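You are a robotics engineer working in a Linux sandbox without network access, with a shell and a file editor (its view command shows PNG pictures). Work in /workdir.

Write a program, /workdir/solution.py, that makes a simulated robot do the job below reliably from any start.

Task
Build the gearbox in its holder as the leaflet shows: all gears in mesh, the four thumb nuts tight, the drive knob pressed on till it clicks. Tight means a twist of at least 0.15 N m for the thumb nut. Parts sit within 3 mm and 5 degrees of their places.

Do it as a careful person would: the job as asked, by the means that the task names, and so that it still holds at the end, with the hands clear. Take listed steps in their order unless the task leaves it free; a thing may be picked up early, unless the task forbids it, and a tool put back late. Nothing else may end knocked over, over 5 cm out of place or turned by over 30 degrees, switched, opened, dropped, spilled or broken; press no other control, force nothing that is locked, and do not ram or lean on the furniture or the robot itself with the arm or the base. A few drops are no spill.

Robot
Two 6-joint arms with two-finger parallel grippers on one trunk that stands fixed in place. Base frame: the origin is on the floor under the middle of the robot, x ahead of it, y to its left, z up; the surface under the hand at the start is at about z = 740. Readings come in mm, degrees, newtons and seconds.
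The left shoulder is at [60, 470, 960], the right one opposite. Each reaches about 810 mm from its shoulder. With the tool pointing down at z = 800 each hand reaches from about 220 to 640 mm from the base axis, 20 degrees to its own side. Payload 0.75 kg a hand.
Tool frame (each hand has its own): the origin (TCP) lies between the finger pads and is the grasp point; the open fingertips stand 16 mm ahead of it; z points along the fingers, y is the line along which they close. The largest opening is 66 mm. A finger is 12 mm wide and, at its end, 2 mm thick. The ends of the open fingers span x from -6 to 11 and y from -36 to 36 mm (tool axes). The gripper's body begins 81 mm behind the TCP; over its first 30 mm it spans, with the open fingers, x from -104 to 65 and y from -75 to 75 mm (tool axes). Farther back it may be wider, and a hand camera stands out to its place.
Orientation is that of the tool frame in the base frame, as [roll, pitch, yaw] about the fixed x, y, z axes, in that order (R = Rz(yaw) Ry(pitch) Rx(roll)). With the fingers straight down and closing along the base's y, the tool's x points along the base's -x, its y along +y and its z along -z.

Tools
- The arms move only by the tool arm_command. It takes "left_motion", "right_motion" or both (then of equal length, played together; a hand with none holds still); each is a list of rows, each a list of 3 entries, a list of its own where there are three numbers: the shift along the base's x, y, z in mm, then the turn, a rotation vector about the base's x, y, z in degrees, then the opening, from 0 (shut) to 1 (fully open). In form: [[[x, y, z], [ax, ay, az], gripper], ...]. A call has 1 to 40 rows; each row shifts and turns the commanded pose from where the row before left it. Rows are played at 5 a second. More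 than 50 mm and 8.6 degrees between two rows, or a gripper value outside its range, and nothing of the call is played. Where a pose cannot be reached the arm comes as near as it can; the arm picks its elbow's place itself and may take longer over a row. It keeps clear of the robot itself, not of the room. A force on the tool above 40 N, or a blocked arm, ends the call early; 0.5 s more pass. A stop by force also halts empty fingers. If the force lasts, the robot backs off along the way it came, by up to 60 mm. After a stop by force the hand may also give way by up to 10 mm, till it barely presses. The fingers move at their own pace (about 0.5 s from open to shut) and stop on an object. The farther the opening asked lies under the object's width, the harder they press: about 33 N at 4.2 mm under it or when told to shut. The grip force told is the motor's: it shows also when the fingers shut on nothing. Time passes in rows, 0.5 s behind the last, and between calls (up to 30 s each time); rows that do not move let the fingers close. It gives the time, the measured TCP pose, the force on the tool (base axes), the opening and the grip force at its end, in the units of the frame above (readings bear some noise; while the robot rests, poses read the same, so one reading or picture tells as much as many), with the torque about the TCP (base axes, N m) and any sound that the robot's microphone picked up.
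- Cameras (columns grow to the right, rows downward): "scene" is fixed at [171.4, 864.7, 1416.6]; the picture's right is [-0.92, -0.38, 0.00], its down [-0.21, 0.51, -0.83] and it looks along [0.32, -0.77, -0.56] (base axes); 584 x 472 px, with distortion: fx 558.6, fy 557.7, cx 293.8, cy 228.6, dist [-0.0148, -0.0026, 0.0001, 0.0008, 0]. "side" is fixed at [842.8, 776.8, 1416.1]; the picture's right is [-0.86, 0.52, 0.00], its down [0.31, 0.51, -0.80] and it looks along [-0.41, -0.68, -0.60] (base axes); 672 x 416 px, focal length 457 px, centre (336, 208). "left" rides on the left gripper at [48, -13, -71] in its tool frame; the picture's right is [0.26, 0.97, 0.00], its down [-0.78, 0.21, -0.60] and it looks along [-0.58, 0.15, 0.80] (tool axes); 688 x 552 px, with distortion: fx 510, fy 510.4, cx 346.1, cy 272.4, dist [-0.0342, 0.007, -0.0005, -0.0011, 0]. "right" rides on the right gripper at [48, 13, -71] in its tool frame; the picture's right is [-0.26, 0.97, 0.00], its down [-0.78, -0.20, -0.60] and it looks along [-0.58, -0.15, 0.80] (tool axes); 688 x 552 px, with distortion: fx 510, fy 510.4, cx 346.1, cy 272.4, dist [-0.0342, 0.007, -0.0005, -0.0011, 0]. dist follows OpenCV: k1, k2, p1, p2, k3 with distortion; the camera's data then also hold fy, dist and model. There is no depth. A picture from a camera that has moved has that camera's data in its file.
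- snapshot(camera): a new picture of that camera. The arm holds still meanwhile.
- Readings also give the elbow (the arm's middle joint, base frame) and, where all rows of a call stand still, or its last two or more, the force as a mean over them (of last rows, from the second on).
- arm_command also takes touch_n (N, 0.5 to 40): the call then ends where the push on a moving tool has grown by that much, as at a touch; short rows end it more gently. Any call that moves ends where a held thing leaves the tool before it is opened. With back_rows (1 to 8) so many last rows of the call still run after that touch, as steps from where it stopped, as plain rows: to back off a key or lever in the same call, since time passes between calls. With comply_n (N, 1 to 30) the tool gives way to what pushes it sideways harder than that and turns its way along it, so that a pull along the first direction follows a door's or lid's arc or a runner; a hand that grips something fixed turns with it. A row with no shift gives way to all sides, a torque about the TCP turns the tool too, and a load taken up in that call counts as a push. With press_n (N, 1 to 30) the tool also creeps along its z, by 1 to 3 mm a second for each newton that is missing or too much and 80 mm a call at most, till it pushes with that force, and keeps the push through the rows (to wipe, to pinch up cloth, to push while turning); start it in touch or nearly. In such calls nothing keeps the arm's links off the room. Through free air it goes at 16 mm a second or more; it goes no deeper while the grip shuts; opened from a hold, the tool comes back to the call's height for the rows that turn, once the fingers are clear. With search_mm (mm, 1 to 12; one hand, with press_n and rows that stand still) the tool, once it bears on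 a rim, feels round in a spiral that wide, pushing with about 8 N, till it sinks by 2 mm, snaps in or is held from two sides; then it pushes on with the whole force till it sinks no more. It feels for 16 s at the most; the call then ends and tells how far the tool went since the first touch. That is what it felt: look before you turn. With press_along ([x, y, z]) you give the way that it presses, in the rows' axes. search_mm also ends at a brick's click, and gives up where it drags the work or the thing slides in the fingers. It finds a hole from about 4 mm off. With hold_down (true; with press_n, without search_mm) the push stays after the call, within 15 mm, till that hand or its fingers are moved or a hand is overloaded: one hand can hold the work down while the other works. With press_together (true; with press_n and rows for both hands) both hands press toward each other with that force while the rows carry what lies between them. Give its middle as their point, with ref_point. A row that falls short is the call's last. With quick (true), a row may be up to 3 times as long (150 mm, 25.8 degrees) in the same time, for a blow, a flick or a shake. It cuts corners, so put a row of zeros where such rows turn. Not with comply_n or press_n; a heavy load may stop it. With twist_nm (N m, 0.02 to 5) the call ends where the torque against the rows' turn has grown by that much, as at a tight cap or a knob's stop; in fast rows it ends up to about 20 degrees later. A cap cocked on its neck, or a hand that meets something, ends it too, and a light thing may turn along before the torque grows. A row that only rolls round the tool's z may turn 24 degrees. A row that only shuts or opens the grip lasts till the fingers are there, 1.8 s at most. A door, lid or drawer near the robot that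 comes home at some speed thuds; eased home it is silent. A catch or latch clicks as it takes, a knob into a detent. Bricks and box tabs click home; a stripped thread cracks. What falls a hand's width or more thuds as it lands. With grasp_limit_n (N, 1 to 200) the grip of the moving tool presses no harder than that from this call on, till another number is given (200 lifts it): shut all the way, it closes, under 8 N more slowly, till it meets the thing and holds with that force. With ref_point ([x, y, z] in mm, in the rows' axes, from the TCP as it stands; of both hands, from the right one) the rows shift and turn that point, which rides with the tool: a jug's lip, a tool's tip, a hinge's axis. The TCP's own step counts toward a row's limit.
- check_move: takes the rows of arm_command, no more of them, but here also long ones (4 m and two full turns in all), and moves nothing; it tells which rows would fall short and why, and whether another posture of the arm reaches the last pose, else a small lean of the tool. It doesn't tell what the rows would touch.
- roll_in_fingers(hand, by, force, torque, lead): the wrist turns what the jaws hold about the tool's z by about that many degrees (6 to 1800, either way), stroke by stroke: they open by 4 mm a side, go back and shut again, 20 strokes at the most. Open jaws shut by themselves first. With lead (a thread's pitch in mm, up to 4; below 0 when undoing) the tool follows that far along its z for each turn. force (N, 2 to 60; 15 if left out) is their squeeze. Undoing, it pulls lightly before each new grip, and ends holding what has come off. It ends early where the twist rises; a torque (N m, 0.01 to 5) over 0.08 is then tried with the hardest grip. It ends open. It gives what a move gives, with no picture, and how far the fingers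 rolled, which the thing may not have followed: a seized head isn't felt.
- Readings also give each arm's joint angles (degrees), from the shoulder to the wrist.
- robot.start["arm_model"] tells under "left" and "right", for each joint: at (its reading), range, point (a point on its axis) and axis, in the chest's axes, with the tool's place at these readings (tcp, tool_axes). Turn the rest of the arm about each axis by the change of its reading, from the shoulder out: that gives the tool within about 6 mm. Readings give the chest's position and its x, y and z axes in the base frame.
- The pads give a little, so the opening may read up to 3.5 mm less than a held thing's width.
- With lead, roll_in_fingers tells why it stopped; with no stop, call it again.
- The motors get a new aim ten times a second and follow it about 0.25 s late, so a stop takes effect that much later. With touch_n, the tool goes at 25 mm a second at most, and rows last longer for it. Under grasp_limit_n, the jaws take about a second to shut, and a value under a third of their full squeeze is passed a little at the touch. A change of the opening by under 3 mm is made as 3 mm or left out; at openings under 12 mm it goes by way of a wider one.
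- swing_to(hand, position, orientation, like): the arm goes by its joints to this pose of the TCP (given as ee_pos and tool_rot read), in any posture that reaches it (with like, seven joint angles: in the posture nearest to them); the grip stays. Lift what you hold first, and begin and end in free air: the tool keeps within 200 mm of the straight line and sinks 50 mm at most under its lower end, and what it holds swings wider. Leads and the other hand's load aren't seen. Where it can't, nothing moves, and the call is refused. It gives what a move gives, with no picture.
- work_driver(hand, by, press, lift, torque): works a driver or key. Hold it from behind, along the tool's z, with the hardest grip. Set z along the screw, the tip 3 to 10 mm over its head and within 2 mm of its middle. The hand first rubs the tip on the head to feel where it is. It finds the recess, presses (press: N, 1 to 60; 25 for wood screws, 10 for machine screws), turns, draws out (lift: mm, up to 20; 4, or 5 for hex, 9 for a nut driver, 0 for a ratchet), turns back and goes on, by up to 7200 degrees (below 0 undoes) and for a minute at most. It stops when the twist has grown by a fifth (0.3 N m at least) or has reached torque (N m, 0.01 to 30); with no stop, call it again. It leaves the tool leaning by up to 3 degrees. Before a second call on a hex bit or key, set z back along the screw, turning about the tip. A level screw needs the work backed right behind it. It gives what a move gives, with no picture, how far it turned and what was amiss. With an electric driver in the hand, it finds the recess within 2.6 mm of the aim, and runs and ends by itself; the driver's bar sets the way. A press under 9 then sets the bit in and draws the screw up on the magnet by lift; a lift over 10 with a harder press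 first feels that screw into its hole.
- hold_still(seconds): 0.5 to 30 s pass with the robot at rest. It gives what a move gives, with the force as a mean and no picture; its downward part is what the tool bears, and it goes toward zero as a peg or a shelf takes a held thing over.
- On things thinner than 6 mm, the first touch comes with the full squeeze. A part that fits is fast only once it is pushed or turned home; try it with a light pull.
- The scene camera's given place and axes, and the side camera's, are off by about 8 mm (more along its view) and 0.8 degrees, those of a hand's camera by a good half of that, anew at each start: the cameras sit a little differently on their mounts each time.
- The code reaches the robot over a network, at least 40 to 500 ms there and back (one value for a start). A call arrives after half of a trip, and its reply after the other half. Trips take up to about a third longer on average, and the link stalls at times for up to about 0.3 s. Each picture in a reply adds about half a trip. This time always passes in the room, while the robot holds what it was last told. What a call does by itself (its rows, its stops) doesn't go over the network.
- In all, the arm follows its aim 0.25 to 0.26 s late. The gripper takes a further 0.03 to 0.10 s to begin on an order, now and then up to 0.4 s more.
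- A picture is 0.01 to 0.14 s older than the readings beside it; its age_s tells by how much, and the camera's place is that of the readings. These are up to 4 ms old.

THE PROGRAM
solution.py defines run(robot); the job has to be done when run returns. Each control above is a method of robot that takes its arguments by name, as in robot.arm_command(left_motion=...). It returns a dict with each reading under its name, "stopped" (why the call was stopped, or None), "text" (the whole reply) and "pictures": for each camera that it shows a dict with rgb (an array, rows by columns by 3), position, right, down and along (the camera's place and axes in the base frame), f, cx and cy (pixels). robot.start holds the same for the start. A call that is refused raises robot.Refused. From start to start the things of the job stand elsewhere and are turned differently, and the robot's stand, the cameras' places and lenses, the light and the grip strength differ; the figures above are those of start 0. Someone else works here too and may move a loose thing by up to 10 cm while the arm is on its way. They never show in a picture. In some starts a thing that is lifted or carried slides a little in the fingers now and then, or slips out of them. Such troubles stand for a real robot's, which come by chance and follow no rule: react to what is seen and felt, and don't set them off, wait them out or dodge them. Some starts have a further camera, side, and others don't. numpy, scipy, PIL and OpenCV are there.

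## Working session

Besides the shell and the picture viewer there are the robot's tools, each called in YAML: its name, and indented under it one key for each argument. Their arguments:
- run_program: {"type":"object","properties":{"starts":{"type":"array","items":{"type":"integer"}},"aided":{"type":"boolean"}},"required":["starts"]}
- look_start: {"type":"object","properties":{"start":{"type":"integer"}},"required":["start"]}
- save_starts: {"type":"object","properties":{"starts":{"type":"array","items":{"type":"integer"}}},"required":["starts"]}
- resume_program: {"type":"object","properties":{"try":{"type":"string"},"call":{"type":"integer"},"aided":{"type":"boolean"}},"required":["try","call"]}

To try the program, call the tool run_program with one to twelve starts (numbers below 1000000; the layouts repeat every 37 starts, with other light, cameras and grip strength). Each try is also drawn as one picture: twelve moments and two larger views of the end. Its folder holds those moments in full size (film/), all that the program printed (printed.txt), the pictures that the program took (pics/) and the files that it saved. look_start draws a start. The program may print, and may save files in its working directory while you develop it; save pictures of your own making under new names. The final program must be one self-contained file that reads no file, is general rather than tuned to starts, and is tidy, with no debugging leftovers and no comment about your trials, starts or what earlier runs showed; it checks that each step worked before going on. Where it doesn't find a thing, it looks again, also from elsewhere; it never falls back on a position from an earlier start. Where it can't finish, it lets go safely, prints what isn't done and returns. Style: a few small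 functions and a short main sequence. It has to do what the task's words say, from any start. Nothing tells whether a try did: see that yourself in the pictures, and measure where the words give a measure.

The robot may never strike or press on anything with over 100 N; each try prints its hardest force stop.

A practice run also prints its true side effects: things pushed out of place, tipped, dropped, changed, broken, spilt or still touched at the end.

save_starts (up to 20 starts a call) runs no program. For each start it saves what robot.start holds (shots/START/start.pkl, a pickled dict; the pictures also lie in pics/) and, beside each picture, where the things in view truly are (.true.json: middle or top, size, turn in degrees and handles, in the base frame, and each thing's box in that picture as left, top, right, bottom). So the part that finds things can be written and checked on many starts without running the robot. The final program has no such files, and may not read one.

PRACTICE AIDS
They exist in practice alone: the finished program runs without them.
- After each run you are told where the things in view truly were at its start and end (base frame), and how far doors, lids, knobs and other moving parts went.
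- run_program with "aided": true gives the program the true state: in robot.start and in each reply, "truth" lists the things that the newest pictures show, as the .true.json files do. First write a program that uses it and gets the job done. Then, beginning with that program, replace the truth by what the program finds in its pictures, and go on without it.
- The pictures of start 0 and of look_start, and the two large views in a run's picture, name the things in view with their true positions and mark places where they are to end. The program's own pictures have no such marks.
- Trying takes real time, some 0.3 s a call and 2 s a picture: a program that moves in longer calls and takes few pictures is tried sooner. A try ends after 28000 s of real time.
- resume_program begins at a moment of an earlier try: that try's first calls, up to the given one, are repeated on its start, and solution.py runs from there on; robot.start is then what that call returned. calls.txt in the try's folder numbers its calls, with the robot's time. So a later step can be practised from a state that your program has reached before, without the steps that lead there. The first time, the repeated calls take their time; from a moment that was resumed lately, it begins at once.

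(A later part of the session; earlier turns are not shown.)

```bash
cd /workdir/dev; ls -la; wc -l *.py; cat build.sh; cat arm.py
```

```text
total 117996
drwxr-xr-x 3 agent agent     4096 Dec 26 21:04 .
drwxr-xr-x 8 agent agent     4096 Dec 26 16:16 ..
-rw-r--r-- 1 agent agent    13800 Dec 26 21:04 arm.py
-rw-r--r-- 1 agent agent   158522 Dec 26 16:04 base.pkl
-rwxr-xr-x 1 agent agent      220 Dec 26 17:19 build.sh
-rw-r--r-- 1 agent agent     1769 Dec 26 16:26 c1.py
-rw-r--r-- 1 agent agent    13671 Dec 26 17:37 cell.py
-rw-r--r-- 1 agent agent     1512 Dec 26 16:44 col.py
-rw-r--r-- 1 agent agent     2003 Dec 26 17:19 devlog.py
-rw-r--r-- 1 agent agent     1419 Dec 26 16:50 exp10.py
-rw-r--r-- 1 agent agent     2010 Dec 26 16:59 exp11.py
-rw-r--r-- 1 agent agent     1592 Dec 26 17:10 exp12.py
-rw-r--r-- 1 agent agent      358 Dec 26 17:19 exp13.py
-rw-r--r-- 1 agent agent      114 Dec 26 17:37 exp14.py
-rw-r--r-- 1 agent agent     4001 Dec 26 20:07 exp15.py
-rw-r--r-- 1 agent agent     1642 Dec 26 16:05 exp4.py
-rw-r--r-- 1 agent agent      944 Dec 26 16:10 exp5.py
-rw-r--r-- 1 agent agent     1533 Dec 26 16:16 exp6.py
-rw-r--r-- 1 agent agent     1223 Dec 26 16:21 exp7.py
-rw-r--r-- 1 agent agent     1400 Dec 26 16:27 exp8.py
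-rw-r--r-- 1 agent agent     1124 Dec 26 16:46 exp9.py
-rw-r--r-- 1 agent agent      637 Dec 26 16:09 f1.py
-rw-r--r-- 1 agent agent      616 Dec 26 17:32 f10.py
-rw-r--r-- 1 agent agent      974 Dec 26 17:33 f11.py
-rw-r--r-- 1 agent agent      482 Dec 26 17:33 f12.py
-rw-r--r-- 1 agent agent     1104 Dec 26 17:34 f13.py
-rw-r--r-- 1 agent agent      477 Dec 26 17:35 f14.py
-rw-r--r-- 1 agent agent      258 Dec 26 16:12 f2.py
-rw-r--r-- 1 agent agent      383 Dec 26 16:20 f3.py
-rw-r--r-- 1 agent agent      497 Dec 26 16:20 f4.py
-rw-r--r-- 1 agent agent      417 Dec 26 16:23 f5.py
-rw-r--r-- 1 agent agent      301 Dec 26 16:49 f6.py
-rw-r--r-- 1 agent agent      458 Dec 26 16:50 f7.py
-rw-r--r-- 1 agent agent      683 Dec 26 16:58 f8.py
-rw-r--r-- 1 agent agent      767 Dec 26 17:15 f9.py
-rw-r--r-- 1 agent agent     1504 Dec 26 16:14 fg.py
-rw-r--r-- 1 agent agent     1930 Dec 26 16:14 fg2.py
-rw-r--r-- 1 agent agent  3058941 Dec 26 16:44 fit_bal.pkl
-rw-r--r-- 1 agent agent  9394428 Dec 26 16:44 fit_gea.pkl
-rw-r--r-- 1 agent agent 20820926 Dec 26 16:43 fit_mid.pkl
-rw-r--r-- 1 agent agent 19907110 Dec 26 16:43 fit_out.pkl
-rw-r--r-- 1 agent agent  4702811 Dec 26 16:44 fit_pla.pkl
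-rw-r--r-- 1 agent agent 54040873 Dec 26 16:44 fit_rin.pkl
-rw-r--r-- 1 agent agent  4889574 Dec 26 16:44 fit_sun.pkl
-rw-r--r-- 1 agent agent  3420799 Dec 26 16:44 fit_thu.pkl
-rw-r--r-- 1 agent agent     1205 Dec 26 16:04 g1.py
-rw-r--r-- 1 agent agent     1014 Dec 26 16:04 g2.py
-rw-r--r-- 1 agent agent     1184 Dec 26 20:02 h1.py
-rw-r--r-- 1 agent agent     2276 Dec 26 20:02 h2.py
-rw-r--r-- 1 agent agent      649 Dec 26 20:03 h3.py
-rw-r--r-- 1 agent agent     1475 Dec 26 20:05 h4.py
-rw-r--r-- 1 agent agent     1038 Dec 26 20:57 h5.py
-rw-r--r-- 1 agent agent      977 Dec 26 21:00 h6.py
-rw-r--r-- 1 agent agent      945 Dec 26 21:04 h7.py
-rw-r--r-- 1 agent agent     6116 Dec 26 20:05 holders.pkl
-rw-r--r-- 1 agent agent     9372 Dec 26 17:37 job.py
-rw-r--r-- 1 agent agent      274 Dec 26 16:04 k1.py
-rw-r--r-- 1 agent agent     1662 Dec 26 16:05 k2.py
-rw-r--r-- 1 agent agent    50889 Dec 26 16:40 k3.pkl
-rw-r--r-- 1 agent agent      883 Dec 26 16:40 k3.py
-rw-r--r-- 1 agent agent     1813 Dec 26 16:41 k4.py
-rw-r--r-- 1 agent agent     1020 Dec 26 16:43 k5.pkl
-rw-r--r-- 1 agent agent     1493 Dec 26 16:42 k5.py
-rw-r--r-- 1 agent agent      966 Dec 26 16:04 kin.py
-rw-r--r-- 1 agent agent     4740 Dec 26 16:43 m1.py
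-rw-r--r-- 1 agent agent     1182 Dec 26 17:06 m2.py
drwxr-xr-x 2 agent agent     4096 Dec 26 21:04 old1
-rw-r--r-- 1 agent agent      970 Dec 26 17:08 p1.py
-rw-r--r-- 1 agent agent      556 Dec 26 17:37 p2.py
-rw-r--r-- 1 agent agent     7832 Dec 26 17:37 parts.py
-rw-r--r-- 1 agent agent     3859 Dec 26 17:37 plan.py
-rw-r--r-- 1 agent agent      730 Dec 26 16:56 s1.py
-rw-r--r-- 1 agent agent      485 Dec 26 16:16 t1.py
-rw-r--r-- 1 agent agent      499 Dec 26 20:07 t2.py
-rw-r--r-- 1 agent agent     4222 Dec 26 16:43 tools.py
-rw-r--r-- 1 agent agent      299 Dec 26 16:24 v1.py
-rw-r--r-- 1 agent agent      106 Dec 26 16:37 v2.py
-rw-r--r-- 1 agent agent      399 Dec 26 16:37 v3.py
-rw-r--r-- 1 agent agent      383 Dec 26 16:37 v4.py
-rw-r--r-- 1 agent agent      642 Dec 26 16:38 v5.py
-rw-r--r-- 1 agent agent      181 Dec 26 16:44 v6.py
-rw-r--r-- 1 agent agent      401 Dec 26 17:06 v7.py
-rw-r--r-- 1 agent agent      570 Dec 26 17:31 v8.py
-rw-r--r-- 1 agent agent    12190 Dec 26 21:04 vis.py
   264 arm.py
    34 c1.py
   258 cell.py
    29 col.py
    40 devlog.py
    29 exp10.py
    33 exp11.py
    25 exp12.py
     8 exp13.py
     5 exp14.py
    62 exp15.py
    29 exp4.py
    20 exp5.py
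    30 exp6.py
    22 exp7.py
    24 exp8.py
    20 exp9.py
    14 f1.py
    14 f10.py
    18 f11.py
    10 f12.py
    20 f13.py
    10 f14.py
     5 f2.py
     7 f3.py
     9 f4.py
    12 f5.py
     9 f6.py
     8 f7.py
    12 f8.py
    17 f9.py
    28 fg.py
    34 fg2.py
    23 g1.py
    17 g2.py
    25 h1.py
    39 h2.py
    10 h3.py
    24 h4.py
    15 h5.py
    13 h6.py
    13 h7.py
   226 job.py
     5 k1.py
    35 k2.py
    19 k3.py
    23 k4.py
    25 k5.py
    23 kin.py
    74 m1.py
    21 m2.py
    18 p1.py
    14 p2.py
   208 parts.py
    75 plan.py
    14 s1.py
     7 t1.py
     8 t2.py
    65 tools.py
     4 v1.py
     3 v2.py
     9 v3.py
     8 v4.py
    15 v5.py
     5 v6.py
    10 v7.py
    14 v8.py
   266 vis.py
  2532 total
#!/bin/bash
cd /workdir/dev; cat vis.py arm.py parts.py cell.py plan.py job.py devlog.py "$@" | grep -v -E '^from (vis|arm|parts|cell|job|plan|tools|devlog) import' > ../solution.py; python3 -m py_compile ../solution.py
from vis import *

JOINT_AXES = (2, 1, 1, 0, 1, 0)
JOINT_LIMITS = np.array([[-170, -100, 5, -100, 10, -165], [170, 68, 172, 100, 120, 165]])
MASSES = ((1, (12, 0, 205), 0.79), (2, (105, 0, 0), 0.32), (3, (51, 0, 0), 0.41), (4, (47, 0, 0), 0.12), (5, (0, 0, 0), 0.7))
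# Degrees by which each joint's aim has to lead it: always, per N m of load, in moving, and per N m in moving.
LEADS = np.array([[0, 0, 0.17, 0], [0, -0.19, 0.5, 0.085], [0, -0.13, 0.22, 0.055],
                  [0, -0.8, 0.1, 0.2], [0, -0.75, 0.1, 0.2], [0, 0, 0.14, 0]])
LEAD_SPREAD = np.array([[0.03, 0, 0.06, 0], [0.15, 0.03, 0.15, 0.025], [0.1, 0.03, 0.1, 0.02],
                        [0.05, 0.4, 0.05, 0.1], [0.05, 0.25, 0.05, 0.1], [0.03, 0, 0.05, 0]])
LEAST_STEP = np.array([0.025, 0.1, 0.1, 0.15, 0.1, 0.2])
BREAKAWAY = np.array([0.25, 0.3, 0.5, 0.7, 0.7, 0.7])
SHAKE = np.array([0.6, 0, 0, 1.1, 1.1, 1.0])


class Setback(Exception):
    """Something went amiss that another try may mend."""


def links(q):
    """Frames of the six joints and of the tool, from the shoulder."""
    frames, T = [], np.eye(4)
    for axis, angle, (x, z) in zip(JOINT_AXES, np.radians(q - (0, 0, 90, 0, 0, 0)),
                                   ((0, 0), (0, 0), (59.55, 300), (200, 0), (100, 0), (105, 0))):
        step, i, j = shift(x, 0, z), (axis + 1) % 3, (axis + 2) % 3
        step[i, i] = step[j, j] = np.cos(angle)
        step[j, i], step[i, j] = np.sin(angle), -np.sin(angle)
        T = T @ step
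        frames.append(T)
    return frames + [T @ np.array([[0, 0, 1, 95.0], [0, 1, 0, 0], [-1, 0, 0, 0], [0, 0, 0, 1]])]


def jacobian(q, point=(0, 0, 0)):
    """Shift (mm) of a point of the tool and its turn (degrees), in base axes, for each degree of each joint."""
    frames = links(q)
    axes = np.array([T[:3, a] for T, a in zip(frames, JOINT_AXES)])
    arms = apply(frames[-1], point) - [T[:3, 3] for T in frames[:6]]
    return np.c_[np.radians(np.cross(axes, arms)), axes].T


def gravity(q):
    """Torque (N m) that the arm's weight puts on each joint."""
    frames = links(q)
    pulls = [(k, apply(frames[k], centre), 9.81e-3 * mass) for k, centre, mass in MASSES]
    return np.array([sum(weight * ((p[0] - T[0, 3]) * T[1, axis] - (p[1] - T[1, 3]) * T[0, axis]) for k, p, weight in pulls if k >= j)
                     for j, (T, axis) in enumerate(zip(frames, JOINT_AXES))])


def solve_joints(T):
    """Joint angles for a tool pose given from the shoulder, and how far the wrist is stretched (mm)."""
    wrist = T[:3, 3] - 200 * T[:3, 2]
    upper, far = np.hypot(59.55, 300), np.linalg.norm(wrist)
    at_shoulder = np.arccos(np.clip((upper ** 2 + far ** 2 - 300 ** 2) / (2 * upper * far), -1, 1))
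    at_elbow = np.arccos(np.clip((far ** 2 - upper ** 2 - 300 ** 2) / (2 * upper * 300), -1, 1))
    kink = np.arctan2(59.55, 300)
    waist, shoulder = np.arctan2(wrist[1], wrist[0]), np.arccos(wrist[2] / far) - at_shoulder - kink
    c, s = np.cos(waist), np.sin(waist)
    cp, sp = np.sin(shoulder + at_elbow + kink), -np.cos(shoulder + at_elbow + kink)
    R = np.array([[c * cp, s * cp, -sp], [-s, c, 0], [c * sp, s * sp, cp]]) @ T[:3, :3]
    return np.degrees([waist, shoulder, at_elbow + kink, np.arctan2(R[1, 2], -R[2, 2]),
                       np.arccos(np.clip(R[0, 2], -1, 1)), np.arctan2(R[0, 1], -R[0, 0])]), far


def gap(A, B):
    """Shift and turn, in base axes, that take pose A to pose B."""
    return np.r_[B[:3, 3] - A[:3, 3], twist(frame(rot=B[:3, :3] @ A[:3, :3].T))[3:]]


def leaning(heading, lean):
    """Tool orientation with the fingers down, tipped by lean toward the heading; they close level."""
    return turn(z=heading) @ turn(y=180 - lean)


def heading_of(T):
    return yaw_of(T @ turn(y=-180))


def camera_pose(data):
    U, _, V = np.linalg.svd(np.array([data['right'], data['down'], data['along']]).T)
    return frame(data['position'], U @ V)


class Arm:
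    """One arm. Poses are true ones: the arm's build errors, its sag and its friction are made up for here."""

    def __init__(self, robot, name):
        self.robot, self.name = robot, name
        start = robot.start
        self.shoulder = np.add(start['chest position'], start['arm_model'][name]['point'][1])
        self.signs = np.array([-1, 1, 1, -1, 1, -1]) if name == 'left' else np.ones(6)
        self.given_mount = untwist(np.array([48.1, -12.8, -70.8, -31.14, -23.97, 72.44]) if name == 'left' else
                                   np.array([48.1, 12.8, -70.8, -25.67, -33.36, 100.79]))
        self.leads, self.doubts = LEADS.copy(), np.array([np.diag(spread ** 2) for spread in LEAD_SPREAD])
        self.set_errors(np.zeros(17))
        self.read(start)
        self.aim, self.opening, self.anchored = self.at_ease(), 66.0, False

    def set_errors(self, errors):
        """Errors of the six joint zeros, of the camera's mount (six) and of the arm's foot (five)."""
        self.errors, self.zeros = errors, errors[:6]
        self.mount = self.given_mount @ untwist(errors[6:12])
        self.foot = shift(*self.shoulder) @ untwist(np.r_[errors[12:], 0])

    def motor_pose(self, q):
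        return shift(*self.shoulder) @ links(q)[-1]

    def pose_at(self, q):
        return self.foot @ links(q + self.zeros)[-1]

    @property
    def pose(self):
        return self.pose_at(self.q)

    def joints_for(self, T):
        return solve_joints(inv(self.foot) @ T)[0] - self.zeros

    def stretch(self, T):
        """How far the wrist is from the shoulder for this pose; endless where a joint cannot do it."""
        q, far = solve_joints(inv(self.foot) @ T)
        q = q - self.zeros
        return far if (q > JOINT_LIMITS[0]).all() and (q < JOINT_LIMITS[1]).all() else np.inf

    def bearing(self, point):
        return np.degrees(np.arctan2(point[1] - self.shoulder[1], point[0] - self.shoulder[0]))

    def swing(self, T):
        """How far the tool's heading is turned from the way in which the arm points."""
        return wrap(heading_of(T) - self.bearing(T[:3, 3]))

    def match_joints(self, q, T, weight):
        """Joint angles near these that give the pose, which is the finer reading."""
        J, W = jacobian(q), np.square([1, 1, 1, weight, weight, weight])
        return q + np.linalg.solve(J.T @ (J * W[:, None]) + np.eye(6), J.T @ (W * gap(self.motor_pose(q), T)))

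    def read(self, reply):
        told = frame(reply[self.name + '_ee_pos'],
                     Rotation.from_euler('xyz', reply[self.name + '_tool_rot'], degrees=True).as_matrix())
        self.angles = reply[self.name + '_joint angles']
        self.q = self.match_joints(np.array(self.angles)[[0, 1, 3, 4, 5, 6]] * self.signs, told, 1)
        self.width, self.push = reply[self.name + '_width'], reply[self.name + '_contact_force'][2]
        self.reply = reply

    def look(self):
        data = self.robot.snapshot(camera=self.name)['pictures'][self.name]
        told = frame(self.motor_pose(self.q)[:3, 3], (camera_pose(data) @ inv(self.given_mount))[:3, :3])
        self.q = self.match_joints(self.q, told, 10)
        return data

    def terms(self, q, way, push=0):
        load = gravity(q) + (push * np.degrees(jacobian(q)[2]) / 1000 if push else 0)
        return np.c_[np.ones(6), load, way, way * np.abs(load)]

    def aim_for(self, q, way, push=0):
        """Aims that bring the joints to q, each moving its way (0: at rest), while the tool bears down with push."""
        return q + (self.leads * self.terms(q, way, push)).sum(1)

    def at_ease(self):
        return self.aim_for(self.q, np.zeros(6))

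    def learn(self, way):
        """Take note of the leads at which the joints that went these ways have come to rest."""
        for j, x in enumerate(self.terms(self.q, way)):
            if way[j]:
                P = self.doubts[j] + np.diag((0.15 * LEAD_SPREAD[j]) ** 2)
                gain = P @ x / (x @ P @ x + 0.18 ** 2)
                self.leads[j] += gain * np.clip(self.aim[j] - self.q[j] - x @ self.leads[j], -0.6, 0.6)
                self.doubts[j] = P - np.outer(gain, x @ P)

    def anchor(self):
        """Swing to the pose that the tool is thought to aim at: rows then start from a known command."""
        if not self.anchored:
            T = self.motor_pose(self.aim)
            try:
                self.read(self.robot.swing_to(hand=self.name, position=T[:3, 3].tolist(), like=self.angles,
                                              orientation=Rotation.from_matrix(T[:3, :3]).as_euler('xyz', degrees=True).tolist()))
                self.anchored = not self.reply['stopped']
            except self.robot.Refused:
                pass

    def play(self, aims, opening=None, after=0, **options):
        """Send joint aims as rows of the arm's command; the opening changes after so many of them."""
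        rows, T = [], self.motor_pose(self.aim)
        for k, aim in enumerate(aims):
            if opening is not None and k == after:
                self.opening = opening
            U = self.motor_pose(aim)
            step = gap(T, U)
            n = int(max(np.linalg.norm(step[:3]) / 49, np.linalg.norm(step[3:]) / 8.5)) + 1
            rows += n * [(step.reshape(2, 3) / n).round(6).tolist() + [float(np.clip(self.opening / 66, 0, 1))]]
            T = U
        for k in range(0, len(rows), 40):
            self.read(self.robot.arm_command(**{self.name + '_motion': rows[k:k + 40]}, **options))
            if self.reply['stopped']:
                self.aim, self.anchored = self.at_ease(), False
                raise Setback(f'the {self.name} arm was stopped: {self.reply["stopped"]}')
        self.aim = aims[-1]

    def path(self, A, B, speed):
        """Poses from A to B, swinging about the shoulder, a row apart and easing in and out."""
        ends = []
        for T in (A, B):
            bearing = self.bearing(T[:3, 3])
            place = apply(turn(z=-bearing), T[:3, 3] - self.shoulder)
            ends.append(np.r_[bearing, place, self.swing(T), twist(turn(y=-180) @ turn(z=-heading_of(T)) @ T)[3:]])
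        whole, step = gap(A, B), ends[1] - ends[0]
        n = int(max(np.linalg.norm(whole[:3]) / speed, np.linalg.norm(whole[3:]) / 6, abs(step[4]) / 7)) + 2
        t = np.arange(1, n + 1) / n
        return [shift(*self.shoulder) @ turn(z=v[0]) @ shift(*v[1:4]) @ leaning(v[4], 0) @ turn(*v[5:])
                for v in ends[0] + np.outer(t - 0.4 * np.sin(2 * np.pi * t) / (2 * np.pi), step)]

    def aims_along(self, poses, push=0):
        """Aims that lead through these poses, and how far each joint has then gone since it last turned round."""
        aims, last, run = [], self.q, np.zeros(6)
        for goal in map(self.joints_for, poses):
            run, last = np.where((goal - last) * run > 0, run, 0) + goal - last, goal
            aims.append(self.aim_for(goal, np.sign(run) * (np.abs(run) > 0.08), push))
        return aims, run

    def move(self, *poses, speed=35, settle=True, **options):
        """Go through free air, by way of these poses."""
        aims, run = self.aims_along([U for A, B in zip((self.pose,) + poses, poses) for U in self.path(A, B, speed)])
        self.play(aims + settle * aims[-1:], **options)
        if settle:
            say('   move', self.aim - self.q - (self.leads * self.terms(self.q, np.sign(run))).sum(1), np.sign(run) * (np.abs(run) > 0.8), twist(inv(poses[-1]) @ self.pose)[:3], 'F %.1f' % self.push)  # dev
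            self.learn(np.sign(run) * (np.abs(run) > 0.8))

    def grip(self, opening, **options):
        """Move the fingers alone, with the joints at ease."""
        self.play(2 * [self.at_ease()], opening, after=1, **options)

    def line_up(self, T, point, lever, within):
        """Nudge the joints till a swing of the shoulder alone would bring the tool's point down to its place at T.

        The lever (mm) is how far from that point a wrong yaw tells."""
        for tries in range(8):
            J = jacobian(self.q + self.zeros, point)
            miss = np.r_[apply(T, point) - apply(self.pose, point), gap(self.pose, T)[3:]]
            left = miss - J[:, 1] * miss[2] / J[2, 1]
            amiss, askew = np.hypot(*left[:2]) + lever * abs(np.radians(left[5])), np.hypot(*left[3:5]) > 0.9 + 0.1 * tries
            say('   line', (turn(z=-self.q[0])[:3, :3] @ left[:3])[:2], left[3:], 'h %.1f' % -miss[2], 'F %.1f' % self.push)  # dev
            if amiss < within + 0.06 * tries and not askew or tries == 7:
                return
            rows, joints = (range(6), range(6)) if askew or amiss > 4 else ((0, 1, 2, 5), (0, 1, 4, 5))
            step = np.zeros(6)
            step[list(joints)] = np.linalg.solve(J[np.ix_(rows, joints)], miss[list(rows)])
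            height = step[1] * -J[2, 1]
            step[1] = 0 if 3.5 < height < 12 else (7 - height) / J[2, 1]
            way = np.sign(step) * (np.abs(step) > LEAST_STEP)
            aim = self.aim_for(self.q + step * np.abs(way), way)
            self.play([aim + way * np.maximum(BREAKAWAY - np.abs(step), 0), aim, aim])

    def sink(self, depth, toward=None, push=0, shake=0):
        """Lower the tool by its shoulder; the other joints rest, or go to the pose given. Gives whether it was free."""
        J = jacobian(self.q + self.zeros)
        step = np.zeros(6) if toward is None else self.joints_for(toward) - self.q
        step[1] += (-depth - J[2] @ step) / J[2, 1]
        way = np.sign(step) * (np.abs(step) > 2.5 * LEAST_STEP)
        way[1] = 1
        n = int(depth / 2.5) + 1
        aims = [self.aim_for(self.q + step * (k + 1) / n, way, push) for k in range(n)]
        self.play(aims + [aims[-1] + SHAKE * shake * k for k in (1, -0.9, 0.75, -0.6, 0.45, -0.3) if shake] + aims[-1:])
        if self.push < 4.5 and not push and not shake:
            self.learn(np.eye(6)[1])
        return self.push < 6
```

```bash
cd /workdir/dev; cat vis.py parts.py
```

```text
import cv2
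import numpy as np
from scipy.spatial import ConvexHull
from scipy.spatial.transform import Rotation


def frame(pos=(0, 0, 0), rot=None):
    T = np.eye(4)
    T[:3, 3] = pos
    if rot is not None:
        T[:3, :3] = rot
    return T


def turn(x=0.0, y=0.0, z=0.0):
    return frame(rot=Rotation.from_rotvec([x, y, z], degrees=True).as_matrix())


def shift(x=0.0, y=0.0, z=0.0):
    return frame((x, y, z))


def inv(T):
    return frame(-T[:3, :3].T @ T[:3, 3], T[:3, :3].T)


def apply(T, P):
    return np.asarray(P, float) @ T[:3, :3].T + T[:3, 3]


def twist(T):
    return np.r_[T[:3, 3], Rotation.from_matrix(T[:3, :3]).as_rotvec(degrees=True)]


def untwist(v):
    return shift(*v[:3]) @ turn(*v[3:])


def yaw_of(T):
    return np.degrees(np.arctan2(T[1, 0] - T[0, 1], T[0, 0] + T[1, 1]))


def tilt_of(T):
    return np.degrees(np.arccos(np.clip(T[2, 2], -1, 1)))


def upright(T):
    return shift(*T[:3, 3]) @ turn(z=yaw_of(T))


def wrap(angle, period=360):
    return (angle + period / 2) % period - period / 2


class Shape:
    """Edges that a part shows, and the solids that hide what lies behind it."""

    def __init__(self):
        self.points, self.tangents = np.zeros((0, 3)), np.zeros((0, 3))
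        self.walls, self.tubes, self.hulls = np.zeros((0, 4)), [], []

    def edge(self, P, T):
        self.points, self.tangents = np.r_[self.points, P], np.r_[self.tangents, T]

    def circle(self, r, z, x=0.0, y=0.0, n=40):
        a = np.arange(n) * 2 * np.pi / n
        self.edge(np.c_[x + r * np.cos(a), y + r * np.sin(a), np.full(n, z)], np.c_[-np.sin(a), np.cos(a), 0 * a])

    def line(self, p, q, n):
        p, q = np.array(p, float), np.array(q, float)
        self.edge(p + np.outer((np.arange(n) + 0.5) / n, q - p), np.tile((q - p) / np.linalg.norm(q - p), (n, 1)))

    def wall(self, r, z0, z1, x=0.0, y=0.0, n=6):
        z = z0 + (np.arange(n) + 0.5) / n * (z1 - z0)
        self.walls = np.r_[self.walls, np.c_[np.full(n, x), np.full(n, y), z, np.full(n, r)]]

    def tube(self, r, z0, z1, x=0.0, y=0.0, bore=0.0):
        self.tubes.append((x, y, r, bore, z0, z1))

    def drum(self, r, z0, z1, x=0.0, y=0.0, bore=0.0, n=32):
        self.circle(r, z1, x, y, n)
        self.circle(r, z0, x, y, n)
        self.wall(r, z0, z1, x, y, n // 6)
        self.tube(r, z0, z1, x, y, bore)
        if bore:
            self.circle(bore, z1, x, y, n * 2 // 3)

    def pin(self, z0, z1, x=0.0, y=0.0):
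        """A steel pin with a chamfered top."""
        self.drum(3.9, z0, z1 - 1.4, x, y, n=12)
        self.wall(3.9, z0, z1 - 1.4, x, y, 8)
        self.circle(2.65, z1, x, y, 12)
        self.tube(2.65, z1 - 1.6, z1, x, y)

    def gear(self, height):
        """Twelve teeth with pointed ends, one of them along x."""
        self.tube(9.5, 0, height)
        lo, hi = 1.4, height - 1.4
        for k in range(12):
            T = turn(z=30 * k)
            self.hull(apply(T, [(r, s * w, z) for r, w in ((9, 1.6), (11.8, 1.6), (13.6, 0.55)) for s in (-1, 1) for z in (lo, hi)]))
            for s in (-1, 1):
                self.line(*apply(T, [(13.6, 0.55 * s, lo), (13.6, 0.55 * s, hi)]), 3)
                self.line(*apply(T, [(10, 0.95 * s, height), (12, 0.95 * s, height)]), 2)
                for z in (lo, hi):
                    self.line(*apply(T, [(11.8, 1.6 * s, z), (13.6, 0.55 * s, z)]), 1)
                    self.line(*apply(T, [(10, 1.6 * s, z), (11.8, 1.6 * s, z)]), 1)

    def hull(self, corners):
        self.hulls.append(np.unique(ConvexHull(corners).equations.round(6), axis=0))

    def box(self, hx, hy, z0, z1, x=0.0, y=0.0):
        self.hull([(x + i * hx, y + j * hy, z) for i in (-1, 1) for j in (-1, 1) for z in (z0, z1)])

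    def add(self, other, z):
        """Take in another shape of round parts, raised by z."""
        self.edge(other.points + (0, 0, z), other.tangents)
        self.walls = np.r_[self.walls, other.walls + (0, 0, z, 0)]
        self.tubes += [(*tube[:4], tube[4] + z, tube[5] + z) for tube in other.tubes]

    def samples(self, eye):
        """Points and tangents of all edges, with the outlines of round walls as seen from the eye."""
        d = eye[:2] - self.walls[:, :2]
        a, b = np.arctan2(d[:, 1], d[:, 0]), np.arccos(np.minimum(self.walls[:, 3] / np.hypot(*d.T), 1))
        sides = [self.walls[:, :3] + self.walls[:, 3:] * np.c_[np.cos(c), np.sin(c), 0 * c] for c in (a + b, a - b)]
        return np.vstack([self.points] + sides), np.r_[self.tangents, np.tile([0, 0, 1.0], (2 * len(d), 1))]

    def hides(self, P, eye):
        """Which points lie behind this shape's solids; all in the shape's own frame."""
        D = eye - P
        span = np.linalg.norm(D, axis=1)
        D = D / span[:, None] + 1e-9
        hidden = np.zeros(len(P), bool)
        for x, y, r, bore, z0, z1 in self.tubes:
            t = (np.array([[z0 + 0.05], [z1 - 0.05]]) - P[:, 2]) / D[:, 2]
            lo, hi = np.maximum(t.min(0), 0), np.minimum(t.max(0), span)
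            a, off = (D[:, :2] ** 2).sum(1), P[:, :2] - (x, y)
            mid = -(off * D[:, :2]).sum(1) / a
            miss = (off ** 2).sum(1) - mid ** 2 * a
            inside = []
            for radius in (r - 0.05, bore + 0.05):
                half = np.sqrt(np.maximum(radius ** 2 - miss, 0) / a)
                inside.append(np.maximum(np.minimum(hi, mid + half) - np.maximum(lo, mid - half), 0))
            hidden |= inside[0] - inside[1] > 0.2
        for planes in self.hulls:
            rate, gap = D @ planes[:, :3].T, P @ planes[:, :3].T + planes[:, 3] + 0.05
            t = -gap / rate
            lo = np.maximum(np.where(rate < 0, t, -1e9).max(1), 0)
            hidden |= np.minimum(np.where(rate > 0, t, 1e9).min(1), span) - lo > 0.2
        return hidden


class Picture:
    """One camera picture; poses handed to it are in the camera's frame."""

    def __init__(self, data):
        self.rgb = np.ascontiguousarray(data['rgb'])
        self.focal = np.array([data['f'], data.get('fy', data['f'])])
        self.centre = np.array([data['cx'], data['cy']])
        self.dist = np.array(data.get('dist', np.zeros(5)), float)
        self.size = np.array(self.rgb.shape[1::-1])
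        self.smooth = cv2.GaussianBlur(self.rgb.astype(np.float32), (0, 0), 0.7)
        self._slopes = None

    def project(self, P):
        x, y = (P[:, :2] / np.maximum(P[:, 2:], 1.0)).T
        k1, k2, p1, p2, _ = self.dist
        r2 = np.minimum(x * x + y * y, 2.0)
        k = 1 + k1 * r2 + k2 * r2 * r2
        return self.centre + self.focal * np.c_[x * k + 2 * p1 * x * y + p2 * (r2 + 2 * x * x),
                                                y * k + 2 * p2 * x * y + p1 * (r2 + 2 * y * y)]

    def rays(self, uv):
        K = np.array([[self.focal[0], 0, self.centre[0]], [0, self.focal[1], self.centre[1]], [0, 0, 1]])
        flat = cv2.undistortPoints(np.array(uv, float).reshape(-1, 1, 2), K, self.dist).reshape(-1, 2)
        return np.c_[flat, np.ones(len(flat))]

    def colours(self, uv):
        uv = uv.astype(np.float32)
        flat = uv.reshape(len(uv), -1, 2)
        out = cv2.remap(self.smooth, flat[..., 0], flat[..., 1], cv2.INTER_LINEAR, borderMode=cv2.BORDER_REPLICATE)
        return out.reshape(uv.shape[:-1] + (3,))

    def outline(self, shape, T, others=()):
        """Index, point, pixel and picture normal of each edge sample that is in plain view."""
        eye = inv(T)[:3, 3]
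        P, tangent = shape.samples(eye)
        C = apply(T, P)
        uv = self.project(C)
        along = self.project(apply(T, P + 0.1 * tangent)) - uv
        length = np.linalg.norm(along, axis=1)
        seen = (C[:, 2] > 20) & (uv > 4).all(1) & (uv < self.size - 5).all(1) & (length * C[:, 2] > 10)
        seen[seen] = ~shape.hides(P[seen], eye)
        for other, U in others:
            seen[seen] = ~other.hides(apply(inv(U), C[seen]), inv(U)[:3, 3])
        return np.flatnonzero(seen), P[seen], uv[seen], along[seen, ::-1] * (1, -1) / length[seen, None]

    def find_edges(self, uv, normal, reach):
        """Offset along each normal to the likeliest colour step, and that step's strength."""
        s = np.arange(-np.ceil(reach) - 1, np.ceil(reach) + 1.1, 0.5)
        line = uv[:, None] + s[:, None] * normal[:, None]
        side = normal[:, None, ::-1] * (1, -1)
        profile = sum(self.colours(line + k * side) for k in (-1.2, 0, 1.2)) / 3
        step = np.linalg.norm(profile[:, 2:] - profile[:, :-2], axis=2)
        light = np.sqrt(profile[:, 2:-2].mean(2) + 25) / 10
        peak = (step[:, 1:-1] >= step[:, 2:]) & (step[:, 1:-1] > step[:, :-2])
        merit = peak * np.sqrt(step[:, 1:-1] / light) * np.exp(-0.5 * (s[2:-2] / (0.7 * reach)) ** 2)
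        best, rows = merit.argmax(1), np.arange(len(uv))
        a, b, c = (step[rows, best + k] for k in range(3))
        offset = s[best + 2] + 0.25 * (a - c) / np.minimum(a - 2 * b + c, -1e-6)
        found = merit[rows, best] > 0
        return offset * found, b * found / light[rows, best]

    def slopes(self):
        """Half-size maps of how strongly the colour changes in each of eight directions."""
        if self._slopes is None:
            small = np.sqrt(cv2.pyrDown(self.smooth) + 10)
            gx, gy = (cv2.Sobel(small, cv2.CV_32F, *d, scale=0.125) for d in ((1, 0), (0, 1)))
            maps = [np.linalg.norm(gx * np.cos(a) + gy * np.sin(a), axis=2) for a in np.arange(8) * np.pi / 8]
            sharp = [np.minimum(np.maximum(maps[i] - maps[(i + 4) % 8], 0), 0.7) for i in range(8)]
            self._slopes = [cv2.GaussianBlur(cv2.dilate(m, np.ones((3, 3))), (0, 0), 1.0).astype(np.float32) for m in sharp]
        return self._slopes

    def search(self, shape, guesses, reach, others=()):
        """The guesses, each swung about the camera to where its outline matches best; best first."""
        k = int(reach // 2) + 1
        maps = [np.pad(m, k) for m in self.slopes()]
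        found = []
        for T in guesses:
            _, P, uv, normal = self.outline(shape, T, others)
            if len(uv) < 12:
                continue
            pick = slice(None, None, 1 + len(uv) // 250)
            bins = np.round(np.arctan2(normal[pick, 1], normal[pick, 0]) * 8 / np.pi).astype(int) % 8
            score = sum(maps[b][v:v + 2 * k + 1, u:u + 2 * k + 1] for b, (u, v) in zip(bins, (uv[pick] / 2).round().astype(int)))
            move = 2.0 * (np.array(np.unravel_index(score.argmax(), score.shape))[::-1] - k)
            a, b = (r / np.linalg.norm(r) for r in self.rays([uv.mean(0), uv.mean(0) + move]))
            found.append((score.max() / len(bins), turn(*np.degrees(np.cross(a, b))) @ T))
        return sorted(found, key=lambda f: -f[0])

    def fit(self, shape, T, spread, others=(), reaches=(6, 4, 3, 2, 2), prior=None, about=np.eye(4)):
        """Pose whose edges lie on the picture's, held near the prior by spread (mm, degrees) in a frame on the shape.

        Also gives the share of the visible edge that was matched, and the pose's information matrix."""
        prior = T if prior is None else prior
        hold = np.array([twist(inv(about) @ untwist(e) @ about) for e in 0.01 * np.eye(6)]) * 100 / spread
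        hold = hold @ hold.T
        share, info = 0.0, hold
        for reach in reaches:
            _, P, uv, normal = self.outline(shape, T, others)
            if len(P) < 12:
                return T, 0.0, hold
            offset, strength = self.find_edges(uv, normal, reach)
            goal = uv + offset[:, None] * normal
            trust = np.clip((strength - 1.5) / 5, 0, 1)
            for _ in range(3):
                C = apply(T, P)
                miss = ((goal - self.project(C)) * normal).sum(1)
                g = normal * self.focal / C[:, 2:]
                g = np.c_[g, -(g * C[:, :2]).sum(1) / C[:, 2]] @ T[:3, :3]
                J = np.c_[g, np.radians(np.cross(P, g))]
                w = trust / (1 + (miss / (0.2 * reach + 0.1)) ** 2)
                info = J.T @ (J * w[:, None]) + hold
                T = T @ untwist(np.linalg.solve(info, J.T @ (w * miss) + hold @ twist(inv(T) @ prior)))
            share = float(np.mean((np.abs(miss) < 1.0) & (strength > 2.5)))
        return T, share, info
from arm import *

TABLE, PLATE = 740.0, 754.2
STUDS = 35.355 * np.array([(1, 1), (-1, 1), (-1, -1), (1, -1)])
STUD_TOP = 84.2
PAD = np.array([3.2, 0, 13])
PINS = 24 * np.array([(1, 0), (-0.5, 0.866), (-0.5, -0.866)])


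def holder_shape():
    """The base plate with its studs in the holder, from the middle of the plate's top."""
    m = Shape()
    for s in (-1, 1):
        m.line((50.1 * s, -45, 0), (50.1 * s, 45, 0), 30)
        m.line((-45, 50.1 * s, 0), (45, 50.1 * s, 0), 30)
        m.line((64.9 * s, -68, -10), (64.9 * s, 68, -10), 20)
        m.line((-58, 74.9 * s, -10), (58, 74.9 * s, -10), 20)
    for x, y in STUDS:
        m.wall(2.9, 2, STUD_TOP - 4, x, y, 20)
        m.tube(2.9, 0, STUD_TOP - 3, x, y)
        m.circle(1.9, STUD_TOP, x, y, 12)
        m.circle(2.9, 0, x, y, 12)
        m.circle(3.95, -9.55, 57.07 * np.sign(x), 67.08 * np.sign(y), 12)
    m.circle(12.3, 0)
    m.box(50.1, 50.1, -10, 0)
    m.box(64.9, 74.9, -13, -10)
    return m


def finger_corners(width, side):
    """Corners of one finger in the tool's frame."""
    levels = ((16.3, -1, 8.4, -0.1, 1.5), (-18, -23.4, 14.7, 3.5, 17.3), (-35, -30, 18, 5.2, 26), (-75, -32, 25, 5.2, 28))
    return np.array([(x, side * (width / 2 + y), z) for z, *span in levels for x in span[:2] for y in span[2:]])


def fingers_shape(width):
    m = Shape()
    for side in (-1, 1):
        m.hull(finger_corners(width, side))
    return m


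def skin(corners):
    """Points about 5 mm apart on the faces of a solid, given as four corners for each of its levels."""
    rings = np.array(corners, float).reshape(-1, 4, 3)[:, [0, 1, 3, 2]]
    faces = [rings[0]] + [(a[k - 1], a[k], b[k], b[k - 1]) for a, b in zip(rings, rings[1:]) for k in range(4)]
    points = []
    for a, b, c, d in faces:
        for u in np.linspace(0, 1, int(np.linalg.norm(c - d) / 5) + 2):
            points.append(np.linspace(a + u * (b - a), d + u * (c - d), int(np.linalg.norm(d - a) / 5) + 2))
    return np.vstack(points)


FINGER_SKIN = skin(finger_corners(0, 1))
BODY_SKIN = np.vstack([skin([(x, y, z) for z in levels for x in (x0, x1) for y in (-half, half)]) for x0, x1, half, *levels in
                       ((-40, 35, 77, -84, -110), (38, 66, 27, -66, -92), (-104, -40, 30, -81, -100), (-30, 35, 35, -110, -190))])


def hand_skin(*openings):
    return np.vstack([BODY_SKIN] + [(FINGER_SKIN + (0, w / 2, 0)) * (1, side, 1) for w in openings for side in (-1, 1)])


def clearance(points, posts):
    """How near the points come to upright cylinders (x, y, radius, top)."""
    posts = posts[(posts[:, :2] + posts[:, 2:3] + 20 > points[:, :2].min(0)).all(1) &
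                  (posts[:, :2] - posts[:, 2:3] - 20 < points[:, :2].max(0)).all(1)]
    points = points[points[:, 2] < posts[:, 3].max(initial=0) + 20]
    side = np.hypot(points[:, :1] - posts[:, 0], points[:, 1:2] - posts[:, 1]) - posts[:, 2]
    return np.maximum(side, points[:, 2:] - posts[:, 3]).min(initial=20)


def carrier_shape(disc, planets=0):
    """A carrier's disc and pins, with so many planets on them."""
    m = Shape()
    m.drum(28.9, disc - 7.1, disc, n=60)
    for x, y in PINS[planets:]:
        m.pin(disc, disc + 19.55, x, y)
    for x, y in PINS[:planets]:
        m.drum(7.47, disc + 12.1, disc + 21.1, x, y, 4.12)
        m.tube(13, disc, disc + 12, x, y)
    return m


def output_shape():
    m = carrier_shape(26.15)
    m.drum(12, 0, 9)
    m.tube(15, 9, 19)
    return m


def middle_shape():
    m = carrier_shape(28.8)
    m.gear(12.5)
    m.tube(7, 12.5, 21.7)
    return m


def planet_shape():
    m = Shape()
    m.gear(12.1)
    m.drum(7.47, 12.1, 21.1, bore=4.12)
    return m


def sun_shape():
    m = Shape()
    m.gear(12.9)
    m.drum(6.9, 12.9, 22.7)
    m.pin(22.7, 52.5)
    return m


def housing_shape(height, bore):
    m = Shape()
    m.drum(44, 0, height, n=80)
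    m.tubes[0] = (0, 0, 44, bore, 0, height)
    for x, y in STUDS:
        m.drum(6.97, 0, height, x, y, 3.29, 24)
    return m


def ring_shape():
    m = housing_shape(29.5, 38.7)
    m.circle(38.7, 0, n=60)
    for k in range(36):
        for s in (-1, 1):
            m.line(*apply(turn(z=10 * k), [(35, 0.62 * s, 29.5), (38.5, 1.7 * s, 29.5)]), 2)
    return m


def cover_shape():
    m = housing_shape(15.8, 0)
    m.drum(15.95, 15.8, 25.8, bore=11.95, n=40)
    m.circle(5.9, 19.2, n=20)
    return m


def bearing_shape():
    m = Shape()
    m.drum(10.97, 0, 7, bore=4.34)
    m.circle(9.41, 7)
    m.circle(6.03, 7, n=24)
    return m


def nut_shape():
    m = Shape()
    m.drum(11.03, 5.1, 14.6, bore=3.23, n=40)
    m.drum(8.2, 0, 5.1, n=24)
    return m


def knob_shape():
    m = Shape()
    m.drum(24.05, 7.8, 19.8, n=60)
    m.tube(10, 0, 7.8)
    return m


class Part:
    """One kind of part, upright, from the middle of its foot.

    colour: limits of hue, saturation and brightness (the table's is 1). period: the turn after which it looks
    the same, 0 if round. posts: upright cylinders (x, y, radius, top) that hold it, the first being its body.
    grip: the width between the pads, and the height of the fingertips."""

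    def __init__(self, name, count, shape, colour, period, posts, grip, foot=TABLE):
        self.name, self.count, self.shape, self.colour, self.period, self.foot = name, count, shape, colour, period, foot
        self.posts, (self.width, self.tips) = np.array(posts, float), grip
        self.radius, self.height = (np.hypot(*self.posts[:, :2].T) + self.posts[:, 2]).max(), self.posts[:, 3].max()

    def yaws(self, step):
        return np.arange(0, self.period or 1, step)

    def copies(self):
        """The turns that leave the part as it is."""
        return [turn(z=a) for a in np.arange(0, 360, self.period or 10)]

    def grips(self, lean):
        """Poses of the tool, from the part, in which it can be gripped at this lean."""
        lowest = 3.3 * np.cos(np.radians(lean)) + 5.2 * np.sin(np.radians(lean))
        tool = shift(z=self.tips + lowest) @ leaning(0, lean) @ shift(*-PAD)
        if self is RING:
            return [turn(z=a) @ shift(39.3) @ turn(z=b) @ tool for a in (-15, -5, 5, 15) for b in (-90, 90)]
        if self in (OUTPUT, MIDDLE):
            return [shift(*PINS[0]) @ turn(z=180 + a) @ tool for a in range(-70, 71, 10)]
        return [turn(z=a) @ tool for a in self.yaws(10)]

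    def posts_at(self, T):
        tops = apply(T, np.c_[self.posts[:, :2], self.posts[:, 3]])
        return np.c_[tops[:, :2], self.posts[:, 2], tops[:, 2]]


HOLDER = holder_shape()
ORANGE = (14, 29, 0.63, 1, 0.5, 9)
OUTPUT = Part('output carrier', 1, output_shape(), ORANGE, 120, [(0, 0, 29, 26.2)] + [(x, y, 3.9, 45.7) for x, y in PINS], (7.8, 33))
MIDDLE = Part('middle carrier', 1, middle_shape(), (208, 236, 0.5, 1, 0.3, 9), 120,
              [(0, 0, 29, 28.8)] + [(x, y, 3.9, 48.4) for x, y in PINS], (7.8, 35.5))
RING = Part('ring gear', 2, ring_shape(), (-30, 330, 0, 0.27, 0.36, 1.3), 90,
            [(0, 0, 44, 29.5)] + [(x, y, 7, 29.5) for x, y in STUDS], (9.4, 19))
PLANET = Part('planet gear', 6, planet_shape(), (41, 60, 0.7, 1, 0.3, 9), 30, [(0, 0, 7.5, 21.1), (0, 0, 13.6, 12.1)], (15, 13.6))
SUN = Part('sun gear', 1, sun_shape(), (-15, 13, 0.62, 1, 0.2, 9), 30, [(0, 0, 3.9, 52.5), (0, 0, 7, 22.7), (0, 0, 13.6, 13)], (7.8, 30))
COVER = Part('cover', 1, cover_shape(), (155, 195, 0.45, 1, 0.15, 9), 90,
             [(0, 0, 16, 25.8), (0, 0, 44, 15.8)] + [(x, y, 7, 15.8) for x, y in STUDS], (31.9, 17.3))
BEARING = Part('ball bearing', 1, bearing_shape(), (208, 240, 0.33, 1, 0.3, 9), 0, [(0, 0, 11, 7)], (22, 2), TABLE + 16)
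NUT = Part('thumb nut', 4, nut_shape(), (-30, 330, 0, 0.5, 0, 0.5), 0, [(0, 0, 11, 14.6)], (22, 5))
KNOB = Part('drive knob', 1, knob_shape(), ORANGE, 0, [(0, 0, 24.3, 19.8)], (48.3, 9))
PARTS = (OUTPUT, MIDDLE, RING, PLANET, SUN, COVER, BEARING, NUT, KNOB)
```

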